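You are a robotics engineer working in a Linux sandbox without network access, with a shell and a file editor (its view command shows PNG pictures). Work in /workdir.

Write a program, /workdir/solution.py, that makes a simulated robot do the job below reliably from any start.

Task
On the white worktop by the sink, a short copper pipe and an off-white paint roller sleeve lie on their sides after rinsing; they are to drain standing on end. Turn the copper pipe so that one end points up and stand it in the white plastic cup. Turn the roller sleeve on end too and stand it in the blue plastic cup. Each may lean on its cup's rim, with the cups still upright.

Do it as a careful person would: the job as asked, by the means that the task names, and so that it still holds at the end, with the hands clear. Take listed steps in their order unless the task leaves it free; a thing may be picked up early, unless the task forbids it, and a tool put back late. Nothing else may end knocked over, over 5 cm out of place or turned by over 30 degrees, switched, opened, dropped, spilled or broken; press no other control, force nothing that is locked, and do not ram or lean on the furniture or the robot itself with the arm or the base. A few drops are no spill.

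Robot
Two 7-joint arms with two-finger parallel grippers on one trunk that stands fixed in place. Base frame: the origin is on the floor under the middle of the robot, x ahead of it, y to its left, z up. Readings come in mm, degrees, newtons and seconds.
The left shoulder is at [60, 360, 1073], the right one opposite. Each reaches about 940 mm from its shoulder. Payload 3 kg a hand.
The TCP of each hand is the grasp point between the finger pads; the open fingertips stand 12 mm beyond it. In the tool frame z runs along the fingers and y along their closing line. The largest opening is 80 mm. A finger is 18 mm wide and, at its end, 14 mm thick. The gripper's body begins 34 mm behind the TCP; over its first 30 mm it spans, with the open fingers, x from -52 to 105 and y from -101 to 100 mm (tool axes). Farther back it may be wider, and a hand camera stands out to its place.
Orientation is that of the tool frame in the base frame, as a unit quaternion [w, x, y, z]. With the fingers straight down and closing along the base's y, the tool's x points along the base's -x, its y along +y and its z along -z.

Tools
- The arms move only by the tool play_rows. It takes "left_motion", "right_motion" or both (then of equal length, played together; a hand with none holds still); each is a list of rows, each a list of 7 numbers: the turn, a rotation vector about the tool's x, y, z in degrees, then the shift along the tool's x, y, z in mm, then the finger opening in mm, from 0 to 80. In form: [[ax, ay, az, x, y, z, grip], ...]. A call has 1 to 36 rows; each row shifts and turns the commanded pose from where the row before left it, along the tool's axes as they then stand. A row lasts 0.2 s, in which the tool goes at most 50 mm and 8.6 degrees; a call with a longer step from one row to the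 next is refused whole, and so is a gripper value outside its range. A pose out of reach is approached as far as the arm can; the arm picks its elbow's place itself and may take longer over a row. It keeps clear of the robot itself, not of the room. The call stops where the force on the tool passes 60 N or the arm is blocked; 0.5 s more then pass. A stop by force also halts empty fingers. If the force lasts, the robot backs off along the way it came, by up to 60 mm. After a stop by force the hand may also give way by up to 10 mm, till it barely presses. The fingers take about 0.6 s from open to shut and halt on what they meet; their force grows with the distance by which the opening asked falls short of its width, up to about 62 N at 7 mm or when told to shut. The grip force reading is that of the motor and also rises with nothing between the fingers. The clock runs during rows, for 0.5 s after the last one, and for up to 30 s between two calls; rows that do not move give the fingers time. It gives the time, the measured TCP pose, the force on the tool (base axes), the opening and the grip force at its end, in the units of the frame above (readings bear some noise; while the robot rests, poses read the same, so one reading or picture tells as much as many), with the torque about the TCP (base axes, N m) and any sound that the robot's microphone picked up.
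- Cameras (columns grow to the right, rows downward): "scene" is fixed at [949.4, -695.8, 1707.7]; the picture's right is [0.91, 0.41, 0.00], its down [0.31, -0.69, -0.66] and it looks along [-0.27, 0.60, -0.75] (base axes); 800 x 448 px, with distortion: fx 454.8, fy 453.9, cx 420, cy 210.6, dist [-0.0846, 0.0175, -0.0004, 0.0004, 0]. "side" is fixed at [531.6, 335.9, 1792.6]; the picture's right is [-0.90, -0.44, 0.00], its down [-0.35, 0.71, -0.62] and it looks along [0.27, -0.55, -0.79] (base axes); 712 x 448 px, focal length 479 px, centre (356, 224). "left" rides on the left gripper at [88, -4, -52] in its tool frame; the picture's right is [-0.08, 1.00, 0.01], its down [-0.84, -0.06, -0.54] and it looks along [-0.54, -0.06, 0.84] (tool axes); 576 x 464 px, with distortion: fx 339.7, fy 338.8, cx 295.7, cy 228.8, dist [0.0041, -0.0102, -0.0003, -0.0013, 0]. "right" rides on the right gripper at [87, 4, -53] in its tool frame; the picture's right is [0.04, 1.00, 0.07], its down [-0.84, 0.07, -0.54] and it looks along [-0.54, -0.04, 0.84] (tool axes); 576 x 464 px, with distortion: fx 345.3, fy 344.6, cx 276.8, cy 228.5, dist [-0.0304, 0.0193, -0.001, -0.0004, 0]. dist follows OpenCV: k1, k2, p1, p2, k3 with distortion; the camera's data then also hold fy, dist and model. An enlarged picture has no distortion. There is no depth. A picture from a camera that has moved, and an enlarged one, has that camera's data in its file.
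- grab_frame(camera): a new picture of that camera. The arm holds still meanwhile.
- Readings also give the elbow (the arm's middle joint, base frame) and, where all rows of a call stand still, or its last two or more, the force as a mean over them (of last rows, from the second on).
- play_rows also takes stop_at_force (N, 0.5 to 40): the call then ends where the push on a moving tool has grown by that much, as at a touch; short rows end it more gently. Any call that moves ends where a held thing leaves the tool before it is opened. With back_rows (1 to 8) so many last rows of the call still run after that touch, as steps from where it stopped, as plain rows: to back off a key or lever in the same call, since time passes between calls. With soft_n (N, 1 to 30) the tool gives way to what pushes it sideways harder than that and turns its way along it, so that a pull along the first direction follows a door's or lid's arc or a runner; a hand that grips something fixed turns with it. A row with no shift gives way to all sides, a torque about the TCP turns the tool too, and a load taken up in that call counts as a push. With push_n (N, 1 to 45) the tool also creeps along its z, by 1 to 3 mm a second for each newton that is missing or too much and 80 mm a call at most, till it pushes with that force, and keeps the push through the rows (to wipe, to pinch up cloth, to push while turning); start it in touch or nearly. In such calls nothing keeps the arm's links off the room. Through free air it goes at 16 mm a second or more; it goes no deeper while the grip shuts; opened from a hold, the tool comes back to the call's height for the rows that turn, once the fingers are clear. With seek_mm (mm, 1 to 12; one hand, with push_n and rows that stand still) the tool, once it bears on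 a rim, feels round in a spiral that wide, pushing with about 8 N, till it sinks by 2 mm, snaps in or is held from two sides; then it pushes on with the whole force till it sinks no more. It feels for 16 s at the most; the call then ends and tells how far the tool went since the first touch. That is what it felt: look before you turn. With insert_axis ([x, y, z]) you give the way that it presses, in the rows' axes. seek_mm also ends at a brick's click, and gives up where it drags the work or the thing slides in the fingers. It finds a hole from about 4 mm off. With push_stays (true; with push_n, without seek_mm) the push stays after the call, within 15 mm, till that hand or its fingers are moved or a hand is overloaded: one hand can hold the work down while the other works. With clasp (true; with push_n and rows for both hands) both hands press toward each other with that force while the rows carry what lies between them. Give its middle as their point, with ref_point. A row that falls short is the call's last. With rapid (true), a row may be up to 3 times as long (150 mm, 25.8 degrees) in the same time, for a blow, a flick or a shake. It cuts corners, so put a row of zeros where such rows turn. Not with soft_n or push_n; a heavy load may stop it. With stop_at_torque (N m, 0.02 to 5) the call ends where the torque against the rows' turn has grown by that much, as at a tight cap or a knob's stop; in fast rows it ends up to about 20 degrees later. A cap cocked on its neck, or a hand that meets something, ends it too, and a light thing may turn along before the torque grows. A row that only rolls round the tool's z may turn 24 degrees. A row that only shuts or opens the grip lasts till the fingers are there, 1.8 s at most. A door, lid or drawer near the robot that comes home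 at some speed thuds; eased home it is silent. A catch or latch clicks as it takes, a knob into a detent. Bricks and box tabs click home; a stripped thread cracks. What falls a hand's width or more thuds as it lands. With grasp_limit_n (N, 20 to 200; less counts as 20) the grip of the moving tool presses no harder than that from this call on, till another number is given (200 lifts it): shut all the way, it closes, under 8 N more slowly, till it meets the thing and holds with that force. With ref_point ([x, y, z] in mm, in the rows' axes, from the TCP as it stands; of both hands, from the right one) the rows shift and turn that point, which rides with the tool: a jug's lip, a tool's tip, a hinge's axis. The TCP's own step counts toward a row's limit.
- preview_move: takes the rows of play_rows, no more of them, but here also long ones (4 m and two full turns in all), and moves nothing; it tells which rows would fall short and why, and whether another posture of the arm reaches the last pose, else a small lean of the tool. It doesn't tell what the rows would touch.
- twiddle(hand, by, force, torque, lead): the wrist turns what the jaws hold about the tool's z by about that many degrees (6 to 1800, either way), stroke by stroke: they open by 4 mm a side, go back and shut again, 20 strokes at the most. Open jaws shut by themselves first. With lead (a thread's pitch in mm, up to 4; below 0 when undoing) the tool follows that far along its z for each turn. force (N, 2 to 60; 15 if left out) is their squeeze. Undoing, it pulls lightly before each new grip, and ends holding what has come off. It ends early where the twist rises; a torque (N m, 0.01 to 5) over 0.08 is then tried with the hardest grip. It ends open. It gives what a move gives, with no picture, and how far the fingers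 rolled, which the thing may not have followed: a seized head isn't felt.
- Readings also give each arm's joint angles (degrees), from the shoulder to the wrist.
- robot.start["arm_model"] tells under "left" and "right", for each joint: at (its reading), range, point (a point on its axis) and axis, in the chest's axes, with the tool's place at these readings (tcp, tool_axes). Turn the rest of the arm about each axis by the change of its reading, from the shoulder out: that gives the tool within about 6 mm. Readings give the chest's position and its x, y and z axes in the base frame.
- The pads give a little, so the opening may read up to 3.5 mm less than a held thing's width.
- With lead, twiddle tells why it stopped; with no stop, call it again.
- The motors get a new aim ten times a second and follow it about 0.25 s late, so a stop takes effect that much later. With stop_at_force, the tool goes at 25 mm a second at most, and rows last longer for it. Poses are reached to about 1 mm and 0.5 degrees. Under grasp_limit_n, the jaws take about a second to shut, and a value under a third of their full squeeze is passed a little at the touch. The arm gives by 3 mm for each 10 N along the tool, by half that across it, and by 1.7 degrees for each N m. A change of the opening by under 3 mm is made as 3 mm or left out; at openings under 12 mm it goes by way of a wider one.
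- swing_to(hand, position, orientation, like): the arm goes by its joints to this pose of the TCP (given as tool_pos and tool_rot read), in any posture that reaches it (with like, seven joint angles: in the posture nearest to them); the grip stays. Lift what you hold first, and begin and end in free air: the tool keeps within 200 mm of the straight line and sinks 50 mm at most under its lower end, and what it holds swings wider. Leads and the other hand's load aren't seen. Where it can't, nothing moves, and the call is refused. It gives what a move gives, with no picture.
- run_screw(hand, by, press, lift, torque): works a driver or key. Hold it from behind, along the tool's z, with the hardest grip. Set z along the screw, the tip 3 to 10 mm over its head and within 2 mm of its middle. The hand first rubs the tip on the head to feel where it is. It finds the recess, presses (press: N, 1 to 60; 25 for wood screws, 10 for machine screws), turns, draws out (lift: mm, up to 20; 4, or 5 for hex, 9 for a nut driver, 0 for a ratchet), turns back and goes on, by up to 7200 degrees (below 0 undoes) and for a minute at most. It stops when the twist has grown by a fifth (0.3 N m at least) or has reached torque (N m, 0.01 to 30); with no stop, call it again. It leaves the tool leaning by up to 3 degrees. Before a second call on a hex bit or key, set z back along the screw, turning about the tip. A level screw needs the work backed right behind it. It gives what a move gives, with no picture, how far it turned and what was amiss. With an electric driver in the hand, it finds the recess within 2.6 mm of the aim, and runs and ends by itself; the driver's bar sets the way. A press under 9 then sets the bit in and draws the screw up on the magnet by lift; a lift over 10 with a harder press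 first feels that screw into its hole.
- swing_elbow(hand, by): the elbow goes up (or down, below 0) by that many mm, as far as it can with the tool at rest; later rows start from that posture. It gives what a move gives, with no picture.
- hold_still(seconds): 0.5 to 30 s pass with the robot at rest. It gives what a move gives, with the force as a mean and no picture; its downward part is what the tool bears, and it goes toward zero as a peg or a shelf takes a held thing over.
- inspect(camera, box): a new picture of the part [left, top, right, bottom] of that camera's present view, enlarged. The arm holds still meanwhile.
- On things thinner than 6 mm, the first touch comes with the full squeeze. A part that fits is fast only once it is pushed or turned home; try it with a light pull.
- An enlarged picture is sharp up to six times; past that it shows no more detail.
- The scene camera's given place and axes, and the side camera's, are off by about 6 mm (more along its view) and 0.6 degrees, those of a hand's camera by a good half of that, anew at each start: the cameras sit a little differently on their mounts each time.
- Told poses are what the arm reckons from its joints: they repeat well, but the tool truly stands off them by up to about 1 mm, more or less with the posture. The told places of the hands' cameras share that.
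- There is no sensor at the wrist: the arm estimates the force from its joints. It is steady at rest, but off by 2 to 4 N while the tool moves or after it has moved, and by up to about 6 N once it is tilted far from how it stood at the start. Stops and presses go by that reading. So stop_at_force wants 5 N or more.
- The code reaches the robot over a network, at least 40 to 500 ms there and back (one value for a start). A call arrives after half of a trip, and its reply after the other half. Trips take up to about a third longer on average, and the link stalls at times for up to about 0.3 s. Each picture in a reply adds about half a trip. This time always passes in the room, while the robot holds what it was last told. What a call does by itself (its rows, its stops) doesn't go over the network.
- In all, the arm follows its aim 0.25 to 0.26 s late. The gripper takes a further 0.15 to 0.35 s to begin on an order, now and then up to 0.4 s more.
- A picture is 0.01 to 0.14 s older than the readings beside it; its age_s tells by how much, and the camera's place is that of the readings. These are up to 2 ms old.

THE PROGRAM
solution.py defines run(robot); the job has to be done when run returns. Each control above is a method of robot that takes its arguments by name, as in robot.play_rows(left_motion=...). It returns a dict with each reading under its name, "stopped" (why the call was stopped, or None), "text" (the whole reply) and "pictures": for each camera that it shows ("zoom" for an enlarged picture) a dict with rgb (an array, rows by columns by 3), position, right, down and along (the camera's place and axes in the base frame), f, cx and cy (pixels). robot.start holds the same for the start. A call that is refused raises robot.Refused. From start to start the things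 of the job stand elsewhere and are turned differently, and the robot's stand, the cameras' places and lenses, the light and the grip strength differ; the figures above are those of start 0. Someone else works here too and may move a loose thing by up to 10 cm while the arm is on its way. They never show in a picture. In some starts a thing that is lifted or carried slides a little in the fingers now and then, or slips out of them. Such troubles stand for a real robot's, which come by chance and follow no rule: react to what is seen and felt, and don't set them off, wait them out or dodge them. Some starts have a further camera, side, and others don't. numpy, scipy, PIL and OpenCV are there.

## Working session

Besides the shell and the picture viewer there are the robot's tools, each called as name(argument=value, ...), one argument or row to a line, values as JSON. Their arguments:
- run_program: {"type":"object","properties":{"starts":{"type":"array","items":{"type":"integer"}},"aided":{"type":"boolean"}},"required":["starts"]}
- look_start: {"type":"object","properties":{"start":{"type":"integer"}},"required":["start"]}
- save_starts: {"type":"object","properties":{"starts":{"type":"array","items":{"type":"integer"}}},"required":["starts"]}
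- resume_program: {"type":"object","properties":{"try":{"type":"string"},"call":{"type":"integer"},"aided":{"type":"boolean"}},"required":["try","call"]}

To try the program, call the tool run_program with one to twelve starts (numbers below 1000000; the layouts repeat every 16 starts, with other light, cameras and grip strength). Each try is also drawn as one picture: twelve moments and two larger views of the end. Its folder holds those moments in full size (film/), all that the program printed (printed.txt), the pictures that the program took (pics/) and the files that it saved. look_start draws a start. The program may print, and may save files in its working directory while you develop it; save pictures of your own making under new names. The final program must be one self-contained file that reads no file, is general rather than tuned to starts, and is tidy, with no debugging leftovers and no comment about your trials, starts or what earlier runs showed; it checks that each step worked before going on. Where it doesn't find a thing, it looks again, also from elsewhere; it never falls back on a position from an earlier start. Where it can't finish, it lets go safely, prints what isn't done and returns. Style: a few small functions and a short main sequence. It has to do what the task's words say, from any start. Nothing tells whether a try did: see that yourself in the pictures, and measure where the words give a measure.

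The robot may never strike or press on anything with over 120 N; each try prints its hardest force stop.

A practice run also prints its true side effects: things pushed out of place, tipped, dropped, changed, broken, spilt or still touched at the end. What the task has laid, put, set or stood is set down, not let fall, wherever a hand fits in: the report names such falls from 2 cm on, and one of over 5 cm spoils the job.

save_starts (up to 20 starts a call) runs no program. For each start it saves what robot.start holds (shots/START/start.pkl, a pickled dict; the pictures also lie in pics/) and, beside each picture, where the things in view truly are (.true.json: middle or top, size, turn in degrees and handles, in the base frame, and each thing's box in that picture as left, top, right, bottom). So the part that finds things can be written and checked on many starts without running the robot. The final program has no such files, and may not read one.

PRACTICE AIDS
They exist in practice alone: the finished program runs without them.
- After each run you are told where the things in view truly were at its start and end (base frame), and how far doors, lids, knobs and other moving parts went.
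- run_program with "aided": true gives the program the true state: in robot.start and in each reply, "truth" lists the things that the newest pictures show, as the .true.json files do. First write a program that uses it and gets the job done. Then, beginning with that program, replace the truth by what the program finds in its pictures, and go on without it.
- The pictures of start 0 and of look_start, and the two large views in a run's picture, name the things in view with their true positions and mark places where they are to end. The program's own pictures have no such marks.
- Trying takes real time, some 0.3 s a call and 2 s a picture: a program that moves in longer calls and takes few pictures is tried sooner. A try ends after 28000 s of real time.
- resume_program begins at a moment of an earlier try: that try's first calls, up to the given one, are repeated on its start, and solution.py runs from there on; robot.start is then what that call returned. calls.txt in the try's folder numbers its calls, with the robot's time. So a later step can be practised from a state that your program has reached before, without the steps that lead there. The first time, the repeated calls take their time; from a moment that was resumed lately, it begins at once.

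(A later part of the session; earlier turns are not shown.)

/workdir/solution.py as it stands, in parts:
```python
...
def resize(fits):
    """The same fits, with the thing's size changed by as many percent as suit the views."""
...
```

run_program(
  starts=[499208,561609,624010,686411,748812,811213,873614,936015],
)

```text
start 499208: the program ran to its end; ended at 257 s after 126 calls; force stops 0; side effects: none; picture: runs/035_start499208/film.png
truly, at the start (base frame, mm): copper ferrule pipe middle [722.0, -148.0, 923.0], turned 51.0 degrees; white mixing cup middle [708.0, 53.0, 945.0], turned -89.0 degrees; mini roller sleeve middle [650.0, 177.0, 926.0], turned 25.0 degrees; blue mixing cup middle [867.0, 74.0, 945.0], turned 75.0 degrees; open soap paste tin middle [775.0, 274.0, 925.0], turned -158.0 degrees; copper hide glue kettle middle [579.0, 547.0, 890.0], turned 112.0 degrees; hide glue heater switch middle [703.0, 557.0, 888.0], turned to 0.0 degrees (shut 0.0, open 90.0)
truly, at the end (base frame, mm): copper ferrule pipe middle [711.0, 54.0, 974.0], turned 130.0 degrees; white mixing cup middle [709.0, 53.0, 945.0], turned -89.0 degrees; mini roller sleeve middle [865.0, 77.0, 964.0], turned -105.0 degrees; blue mixing cup middle [867.0, 73.0, 945.0], turned 75.0 degrees; green nest box roof middle [369.0, -769.0, 1117.0], turned to -0.0 degrees (shut 0.0, open 100.0); green nest box middle [369.0, -766.0, 1030.0], turned -180.0 degrees; copper hide glue kettle middle [579.0, 547.0, 890.0], turned 112.0 degrees; red nest box middle [189.0, -774.0, 1030.0], turned 180.0 degrees; hide glue heater switch middle [703.0, 557.0, 888.0], turned to 0.0 degrees (shut 0.0, open 90.0); measuring jug middle [595.0, 737.0, 915.0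], turned -73.0 degrees
truly, parts that move: hide glue heater switch turns from 0 (shut) to 90 (open) degrees: 0 at the start, 0 to 0 on the way, 0 at the end; green nest box roof turns from 0 (shut) to 100 (open) degrees: -0 at the start, -0 to -0 on the way, -0 at the end
Setback: the roller sleeve has moved
Done: the copper pipe stands in the white cup.
Done: the roller sleeve stands in the blue cup.

start 561609: the program ran to its end; ended at 189 s after 114 calls; force stops 0; side effects: none; picture: runs/035_start561609/film.png
truly, at the start (base frame, mm): copper ferrule pipe middle [709.0, -86.0, 924.0], turned 3.0 degrees; white mixing cup middle [781.0, -216.0, 946.0], turned 172.0 degrees; mini roller sleeve middle [678.0, 122.0, 926.0], turned 144.0 degrees; blue mixing cup middle [789.0, 78.0, 946.0], turned 164.0 degrees; open soap paste tin middle [800.0, 218.0, 926.0], turned -159.0 degrees
truly, at the end (base frame, mm): copper ferrule pipe middle [781.0, -215.0, 975.0], turned 1.0 degrees; white mixing cup middle [781.0, -216.0, 946.0], turned 172.0 degrees; mini roller sleeve middle [790.0, 78.0, 965.0], turned -116.0 degrees; blue mixing cup middle [789.0, 79.0, 946.0], turned 164.0 degrees; green nest box roof middle [359.0, -795.0, 1118.0], turned to -0.0 degrees (shut 0.0, open 100.0); red toy tipper lorry rear axle middle [387.0, -797.0, 1290.0], turned to -0.0 degrees (shut 0.0, open 360.0); red toy tipper lorry tipping bed middle [368.0, -798.0, 1311.0], turned to -0.0 degrees (shut 0.0, open 50.0); red toy tipper lorry middle [339.0, -798.0, 1313.0], turned -179.0 degrees; green nest box middle [359.0, -793.0, 1031.0], turned 179.0 degrees; copper hide glue kettle middle [608.0, 534.0, 891.0], turned 111.0 degrees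; red nest box roof middle [179.0, -799.0, 1118.0], turned to -0.0 degrees (shut 0.0, open 100.0); hide glue heater switch middle [725.0, 522.0, 889.0], turned to 0.0 degrees (shut 0.0, open 90.0); red nest box middle [179.0, -796.0, 1031.0], turned 178.0 degrees; measuring jug middle [650.0, 711.0, 915.0], turned -26.0 degrees
truly, parts that move: green nest box roof turns from 0 (shut) to 100 (open) degrees: -0 at the start, -0 to -0 on the way, -0 at the end; red toy tipper lorry rear axle turns from 0 (shut) to 360 (open) degrees: -0 at the start, -0 to -0 on the way, -0 at the end; red toy tipper lorry tipping bed turns from 0 (shut) to 50 (open) degrees: -0 at the start, -0 to -0 on the way, -0 at the end; red toy tipper lorry front axle turns from 0 (shut) to 360 (open) degrees: -0 at the start, -0 to -0 on the way, -0 at the end; red nest box roof turns from 0 (shut) to 100 (open) degrees: -0 at the start, -0 to -0 on the way, -0 at the end; blue toy tipper lorry rear axle turns from 0 (shut) to 360 (open) degrees: -0 at the start, -0 to -0 on the way, -0 at the end; blue toy tipper lorry tipping bed turns from 0 (shut) to 50 (open) degrees: -0 at the start, -0 to -0 on the way, -0 at the end; hide glue heater switch turns from 0 (shut) to 90 (open) degrees: 0 at the start, 0 to 0 on the way, 0 at the end
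Done: the copper pipe stands in the white cup.
Done: the roller sleeve stands in the blue cup.

start 624010: the program ran to its end; ended at 217 s after 114 calls; force stops 0; side effects: none; picture: runs/035_start624010/film.png
truly, at the start (base frame, mm): copper ferrule pipe middle [758.0, -160.0, 928.0], turned 128.0 degrees; white mixing cup middle [923.0, -167.0, 950.0], turned 49.0 degrees; mini roller sleeve middle [676.0, 116.0, 930.0], turned -115.0 degrees; blue mixing cup middle [701.0, 6.0, 950.0], turned 177.0 degrees; open soap paste tin middle [745.0, 267.0, 930.0], turned 170.0 degrees
truly, at the end (base frame, mm): copper ferrule pipe middle [924.0, -167.0, 979.0], turned 40.0 degrees; white mixing cup middle [923.0, -167.0, 950.0], turned 49.0 degrees; mini roller sleeve middle [701.0, 4.0, 969.0], turned -148.0 degrees; blue mixing cup middle [701.0, 5.0, 950.0], turned 177.0 degrees; green nest box roof middle [394.0, -790.0, 1122.0], turned to -0.0 degrees (shut 0.0, open 100.0); red toy tipper lorry middle [374.0, -793.0, 1318.0], turned -177.0 degrees; copper hide glue kettle middle [587.0, 547.0, 895.0], turned 115.0 degrees; green nest box middle [394.0, -787.0, 1035.0], turned -178.0 degrees; red nest box roof middle [214.0, -802.0, 1122.0], turned to -0.0 degrees (shut 0.0, open 100.0); measuring jug middle [634.0, 676.0, 919.0], turned -72.0 degrees; hide glue heater switch middle [699.0, 543.0, 893.0], turned to 0.0 degrees (shut 0.0, open 90.0); red nest box middle [214.0, -799.0, 1035.0], turned -179.0 degrees
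truly, parts that move: red toy tipper lorry rear axle turns from 0 (shut) to 360 (open) degrees: -0 at the start, -0 to -0 on the way, -0 at the end; red toy tipper lorry tipping bed turns from 0 (shut) to 50 (open) degrees: -0 at the start, -0 to -0 on the way, -0 at the end; red toy tipper lorry front axle turns from 0 (shut) to 360 (open) degrees: -0 at the start, -0 to -0 on the way, -0 at the end; blue toy tipper lorry rear axle turns from 0 (shut) to 360 (open) degrees: -0 at the start, -0 to -0 on the way, -0 at the end; blue toy tipper lorry tipping bed turns from 0 (shut) to 50 (open) degrees: -0 at the start, -0 to -0 on the way, -0 at the end; hide glue heater switch turns from 0 (shut) to 90 (open) degrees: 0 at the start, 0 to 0 on the way, 0 at the end; tap spout turns from 0 (shut) to 60 (open) degrees: 0 at the start, 0 to 0 on the way, 0 at the end; tap lever turns from 0 (shut) to 40 (open) degrees: -0 at the start, -0 to -0 on the way, -0 at the end
Done: the copper pipe stands in the white cup.
Done: the roller sleeve stands in the blue cup.

start 686411: the program ran to its end; ended at 199 s after 104 calls; force stops 0; side effects: none; picture: runs/035_start686411/film.png
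truly, at the start (base frame, mm): copper ferrule pipe middle [512.0, -495.0, 915.0], turned 68.0 degrees; white mixing cup middle [577.0, -833.0, 937.0], turned -158.0 degrees; mini roller sleeve middle [636.0, -367.0, 918.0], turned 12.0 degrees; blue mixing cup middle [871.0, -484.0, 937.0], turned 7.0 degrees
truly, at the end (base frame, mm): copper ferrule pipe middle [577.0, -835.0, 966.0], turned 56.0 degrees; white mixing cup middle [576.0, -833.0, 937.0], turned -158.0 degrees; mini roller sleeve middle [873.0, -480.0, 956.0], turned -71.0 degrees; blue mixing cup middle [872.0, -484.0, 937.0], turned 7.0 degrees
truly, parts that move: brush sink cupboard door turns from 0 (shut) to 94 (open) degrees: 0 at the start, 0 to 0 on the way, 0 at the end; tap spout turns from 0 (shut) to 60 (open) degrees: 0 at the start, 0 to 0 on the way, 0 at the end; hide glue heater switch turns from 0 (shut) to 90 (open) degrees: 0 at the start, 0 to 0 on the way, 0 at the end
Done: the copper pipe stands in the white cup.
Done: the roller sleeve stands in the blue cup.

start 748812: the program ran to its end; ended at 214 s after 128 calls; force stops 0; side effects: none; picture: runs/035_start748812/film.png
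truly, at the start (base frame, mm): copper ferrule pipe middle [714.0, -113.0, 930.0], turned 31.0 degrees; white mixing cup middle [912.0, -185.0, 953.0], turned -2.0 degrees; mini roller sleeve middle [738.0, 88.0, 933.0], turned -85.0 degrees; blue mixing cup middle [883.0, -33.0, 953.0], turned -33.0 degrees; open soap paste tin middle [810.0, 245.0, 932.0], turned -179.0 degrees; copper hide glue kettle middle [630.0, 513.0, 898.0], turned 115.0 degrees
truly, at the end (base frame, mm): copper ferrule pipe middle [911.0, -187.0, 981.0], turned -98.0 degrees; white mixing cup middle [912.0, -185.0, 953.0], turned -2.0 degrees; mini roller sleeve middle [878.0, -33.0, 971.0], turned -81.0 degrees; blue mixing cup middle [883.0, -34.0, 953.0], turned -33.0 degrees; green nest box roof middle [417.0, -801.0, 1124.0], turned to -0.0 degrees (shut 0.0, open 100.0); green nest box middle [417.0, -798.0, 1037.0], turned -179.0 degrees; red nest box roof middle [238.0, -809.0, 1124.0], turned to -0.0 degrees (shut 0.0, open 100.0); copper hide glue kettle middle [630.0, 513.0, 898.0], turned 115.0 degrees; measuring jug middle [616.0, 683.0, 922.0], turned -108.0 degrees; red nest box middle [238.0, -806.0, 1037.0], turned 180.0 degrees
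truly, parts that move: green nest box roof turns from 0 (shut) to 100 (open) degrees: -0 at the start, -0 to -0 on the way, -0 at the end; red nest box roof turns from 0 (shut) to 100 (open) degrees: -0 at the start, -0 to -0 on the way, -0 at the end; tap spout turns from 0 (shut) to 60 (open) degrees: 0 at the start, 0 to 0 on the way, 0 at the end; hide glue heater switch turns from 0 (shut) to 90 (open) degrees: 0 at the start, 0 to 0 on the way, 0 at the end; brush sink cupboard door turns from 0 (shut) to 94 (open) degrees: 0 at the start, 0 to 0 on the way, 0 at the end
Setback: the copper pipe has moved
Done: the copper pipe stands in the white cup.
Done: the roller sleeve stands in the blue cup.

start 811213: the program ran to its end; ended at 188 s after 112 calls; force stops 0; side effects: none; picture: runs/035_start811213/film.png
truly, at the start (base frame, mm): copper ferrule pipe middle [600.0, -164.0, 926.0], turned -179.0 degrees; white mixing cup middle [965.0, -352.0, 948.0], turned -30.0 degrees; mini roller sleeve middle [640.0, 31.0, 929.0], turned 12.0 degrees; blue mixing cup middle [798.0, -67.0, 948.0], turned -9.0 degrees
truly, at the end (base frame, mm): copper ferrule pipe middle [966.0, -353.0, 977.0], turned 65.0 degrees; white mixing cup middle [965.0, -352.0, 948.0], turned -30.0 degrees; mini roller sleeve middle [794.0, -64.0, 967.0], turned -114.0 degrees; blue mixing cup middle [798.0, -67.0, 948.0], turned -9.0 degrees; copper hide glue kettle middle [599.0, 434.0, 893.0], turned 103.0 degrees; measuring jug middle [664.0, 540.0, 917.0], turned -119.0 degrees; green nest box roof middle [251.0, -855.0, 1120.0], turned to -0.0 degrees (shut 0.0, open 100.0); hide glue heater switch middle [720.0, 430.0, 891.0], turned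 to 0.0 degrees (shut 0.0, open 90.0)
truly, parts that move: hide glue heater switch turns from 0 (shut) to 90 (open) degrees: 0 at the start, 0 to 0 on the way, 0 at the end; brush sink cupboard door turns from 0 (shut) to 94 (open) degrees: 0 at the start, 0 to 0 on the way, 0 at the end; tap spout turns from 0 (shut) to 60 (open) degrees: 0 at the start, 0 to 0 on the way, 0 at the end; tap lever turns from 0 (shut) to 40 (open) degrees: -0 at the start, -0 to -0 on the way, -0 at the end; green nest box roof turns from 0 (shut) to 100 (open) degrees: -0 at the start, -0 to -0 on the way, -0 at the end
Done: the copper pipe stands in the white cup.
Done: the roller sleeve stands in the blue cup.

start 873614: the program ran to its end; ended at 216 s after 112 calls; force stops 0; side effects: none; picture: runs/035_start873614/film.png
truly, at the start (base frame, mm): copper ferrule pipe middle [748.0, -77.0, 921.0], turned 159.0 degrees; white mixing cup middle [871.0, -224.0, 943.0], turned 137.0 degrees; mini roller sleeve middle [732.0, 53.0, 924.0], turned 128.0 degrees; blue mixing cup middle [912.0, -18.0, 943.0], turned -178.0 degrees; open soap paste tin middle [878.0, 127.0, 923.0], turned 141.0 degrees; copper hide glue kettle middle [648.0, 462.0, 889.0], turned 110.0 degrees
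truly, at the end (base frame, mm): copper ferrule pipe middle [871.0, -225.0, 972.0], turned 128.0 degrees; white mixing cup middle [871.0, -224.0, 943.0], turned 137.0 degrees; mini roller sleeve middle [913.0, -19.0, 962.0], turned -110.0 degrees; blue mixing cup middle [911.0, -20.0, 943.0], turned -178.0 degrees; copper hide glue kettle middle [648.0, 462.0, 889.0], turned 110.0 degrees; green nest box middle [296.0, -832.0, 1028.0], turned 174.0 degrees; measuring jug middle [726.0, 587.0, 913.0], turned -131.0 degrees
truly, parts that move: green nest box roof turns from 0 (shut) to 100 (open) degrees: 19.8 at the start, 19.8 to 19.8 on the way, 19.8 at the end; brush sink cupboard door turns from 0 (shut) to 94 (open) degrees: 0 at the start, 0 to 0 on the way, 0 at the end; tap spout turns from 0 (shut) to 60 (open) degrees: 0 at the start, 0 to 0 on the way, 0 at the end; hide glue heater switch turns from 0 (shut) to 90 (open) degrees: 0 at the start, 0 to 0 on the way, 0 at the end
Done: the copper pipe stands in the white cup.
Done: the roller sleeve stands in the blue cup.

start 936015: the program ran to its end; ended at 216 s after 131 calls; force stops 0; side effects: none; picture: runs/035_start936015/film.png
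truly, at the start (base frame, mm): copper ferrule pipe middle [833.0, -278.0, 925.0], turned 4.0 degrees; white mixing cup middle [953.0, -317.0, 947.0], turned 53.0 degrees; mini roller sleeve middle [716.0, 21.0, 927.0], turned 47.0 degrees; blue mixing cup middle [895.0, -48.0, 947.0], turned 70.0 degrees
truly, at the end (base frame, mm): copper ferrule pipe middle [955.0, -317.0, 976.0], turned -170.0 degrees; white mixing cup middle [953.0, -318.0, 947.0], turned 53.0 degrees; mini roller sleeve middle [889.0, -50.0, 966.0], turned -36.0 degrees; blue mixing cup middle [893.0, -48.0, 947.0], turned 70.0 degrees; green nest box roof middle [266.0, -833.0, 1119.0], turned to -0.0 degrees (shut 0.0, open 100.0); red toy tipper lorry rear axle middle [293.0, -839.0, 1291.0], turned to -0.0 degrees (shut 0.0, open 360.0); green nest box middle [266.0, -830.0, 1032.0], turned 171.0 degrees; copper hide glue kettle middle [697.0, 428.0, 892.0], turned 101.0 degrees
truly, parts that move: green nest box roof turns from 0 (shut) to 100 (open) degrees: -0 at the start, -0 to -0 on the way, -0 at the end; red toy tipper lorry rear axle turns from 0 (shut) to 360 (open) degrees: -0 at the start, -0 to -0 on the way, -0 at the end; red toy tipper lorry front axle turns from 0 (shut) to 360 (open) degrees: -0 at the start, -0 to -0 on the way, -0 at the end; tap spout turns from 0 (shut) to 60 (open) degrees: 0 at the start, 0 to 0 on the way, 0 at the end; tap lever turns from 0 (shut) to 40 (open) degrees: -0 at the start, -0 to -0 on the way, -0 at the end; brush sink cupboard door turns from 0 (shut) to 94 (open) degrees: 0 at the start, 0 to 0 on the way, 0 at the end; hide glue heater switch turns from 0 (shut) to 90 (open) degrees: 0 at the start, 0 to 0 on the way,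 0 at the end
Setback: the copper pipe has moved
Done: the copper pipe stands in the white cup.
Done: the roller sleeve stands in the blue cup.
```

```bash
cd /workdir && cmp solution.py runs/035_start936015/solution.py && cmp solution.py runs/034_start14400/solution.py && echo same-file && grep -l slipped runs/02[1-8]_*/printed.txt runs/03[45]_*/printed.txt; grep -l "Not done" runs/02[1-8]_*/printed.txt runs/03[45]_*/printed.txt; python3 - <<'E'
import cv2,glob,numpy as np
ims=[]
for d in sorted(glob.glob('runs/03[45]_*')):
    im=cv2.resize(cv2.imread(sorted(glob.glob(d+'/film/*.png'))[-1]),(440,247),interpolation=cv2.INTER_AREA); cv2.putText(im,d.split('start')[1],(5,18),0,.55,(0,0,255),2); ims.append(im)
cv2.imwrite('pics/ends.png',np.vstack([np.hstack(ims[i:i+4]) for i in range(0,16,4)]))
E
```

```text
same-file
runs/021_start3218/printed.txt
runs/022_start160011/printed.txt
runs/026_start72114/printed.txt
runs/027_start416009/printed.txt
runs/028_start131211/printed.txt
runs/028_start531209/printed.txt
runs/034_start62401/printed.txt
runs/022_start16008/printed.txt
runs/028_start261205/printed.txt
```

View /workdir/pics/ends.png

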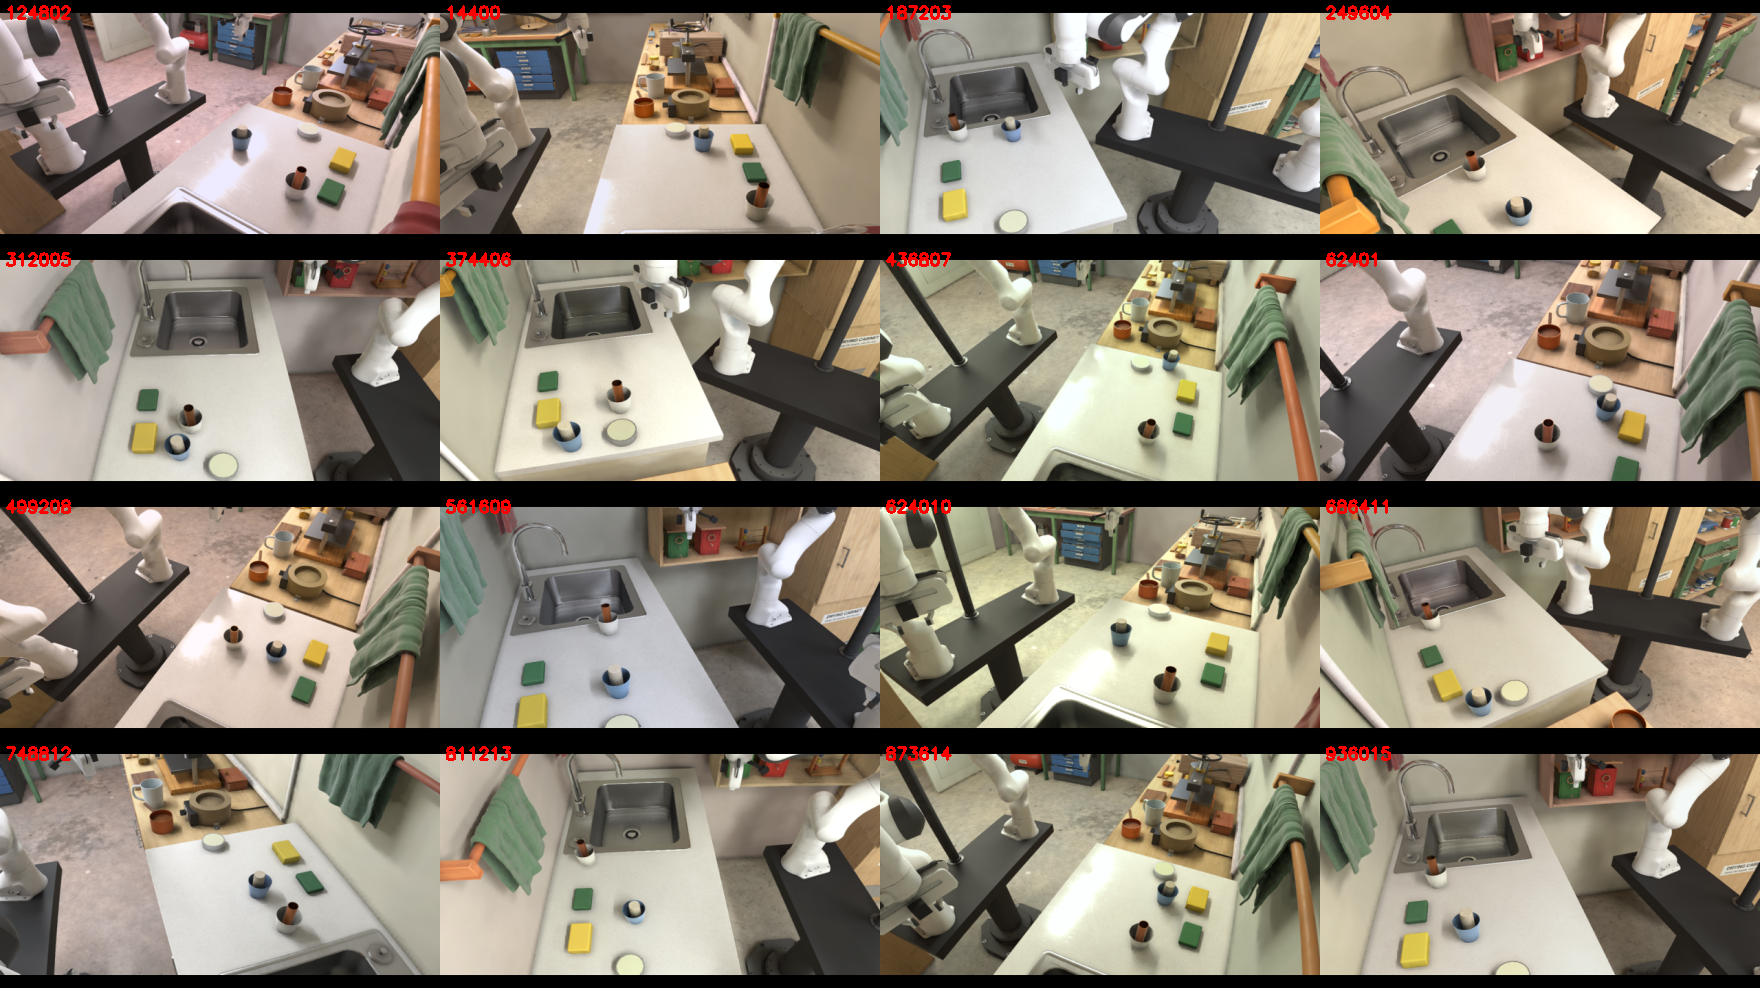

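```bash
cd /workdir && cmp solution.py dev/final_v3.py && echo identical && python3 -m py_compile solution.py && echo compiles && wc -l solution.py
```

```text
identical
compiles
1063 solution.py
```

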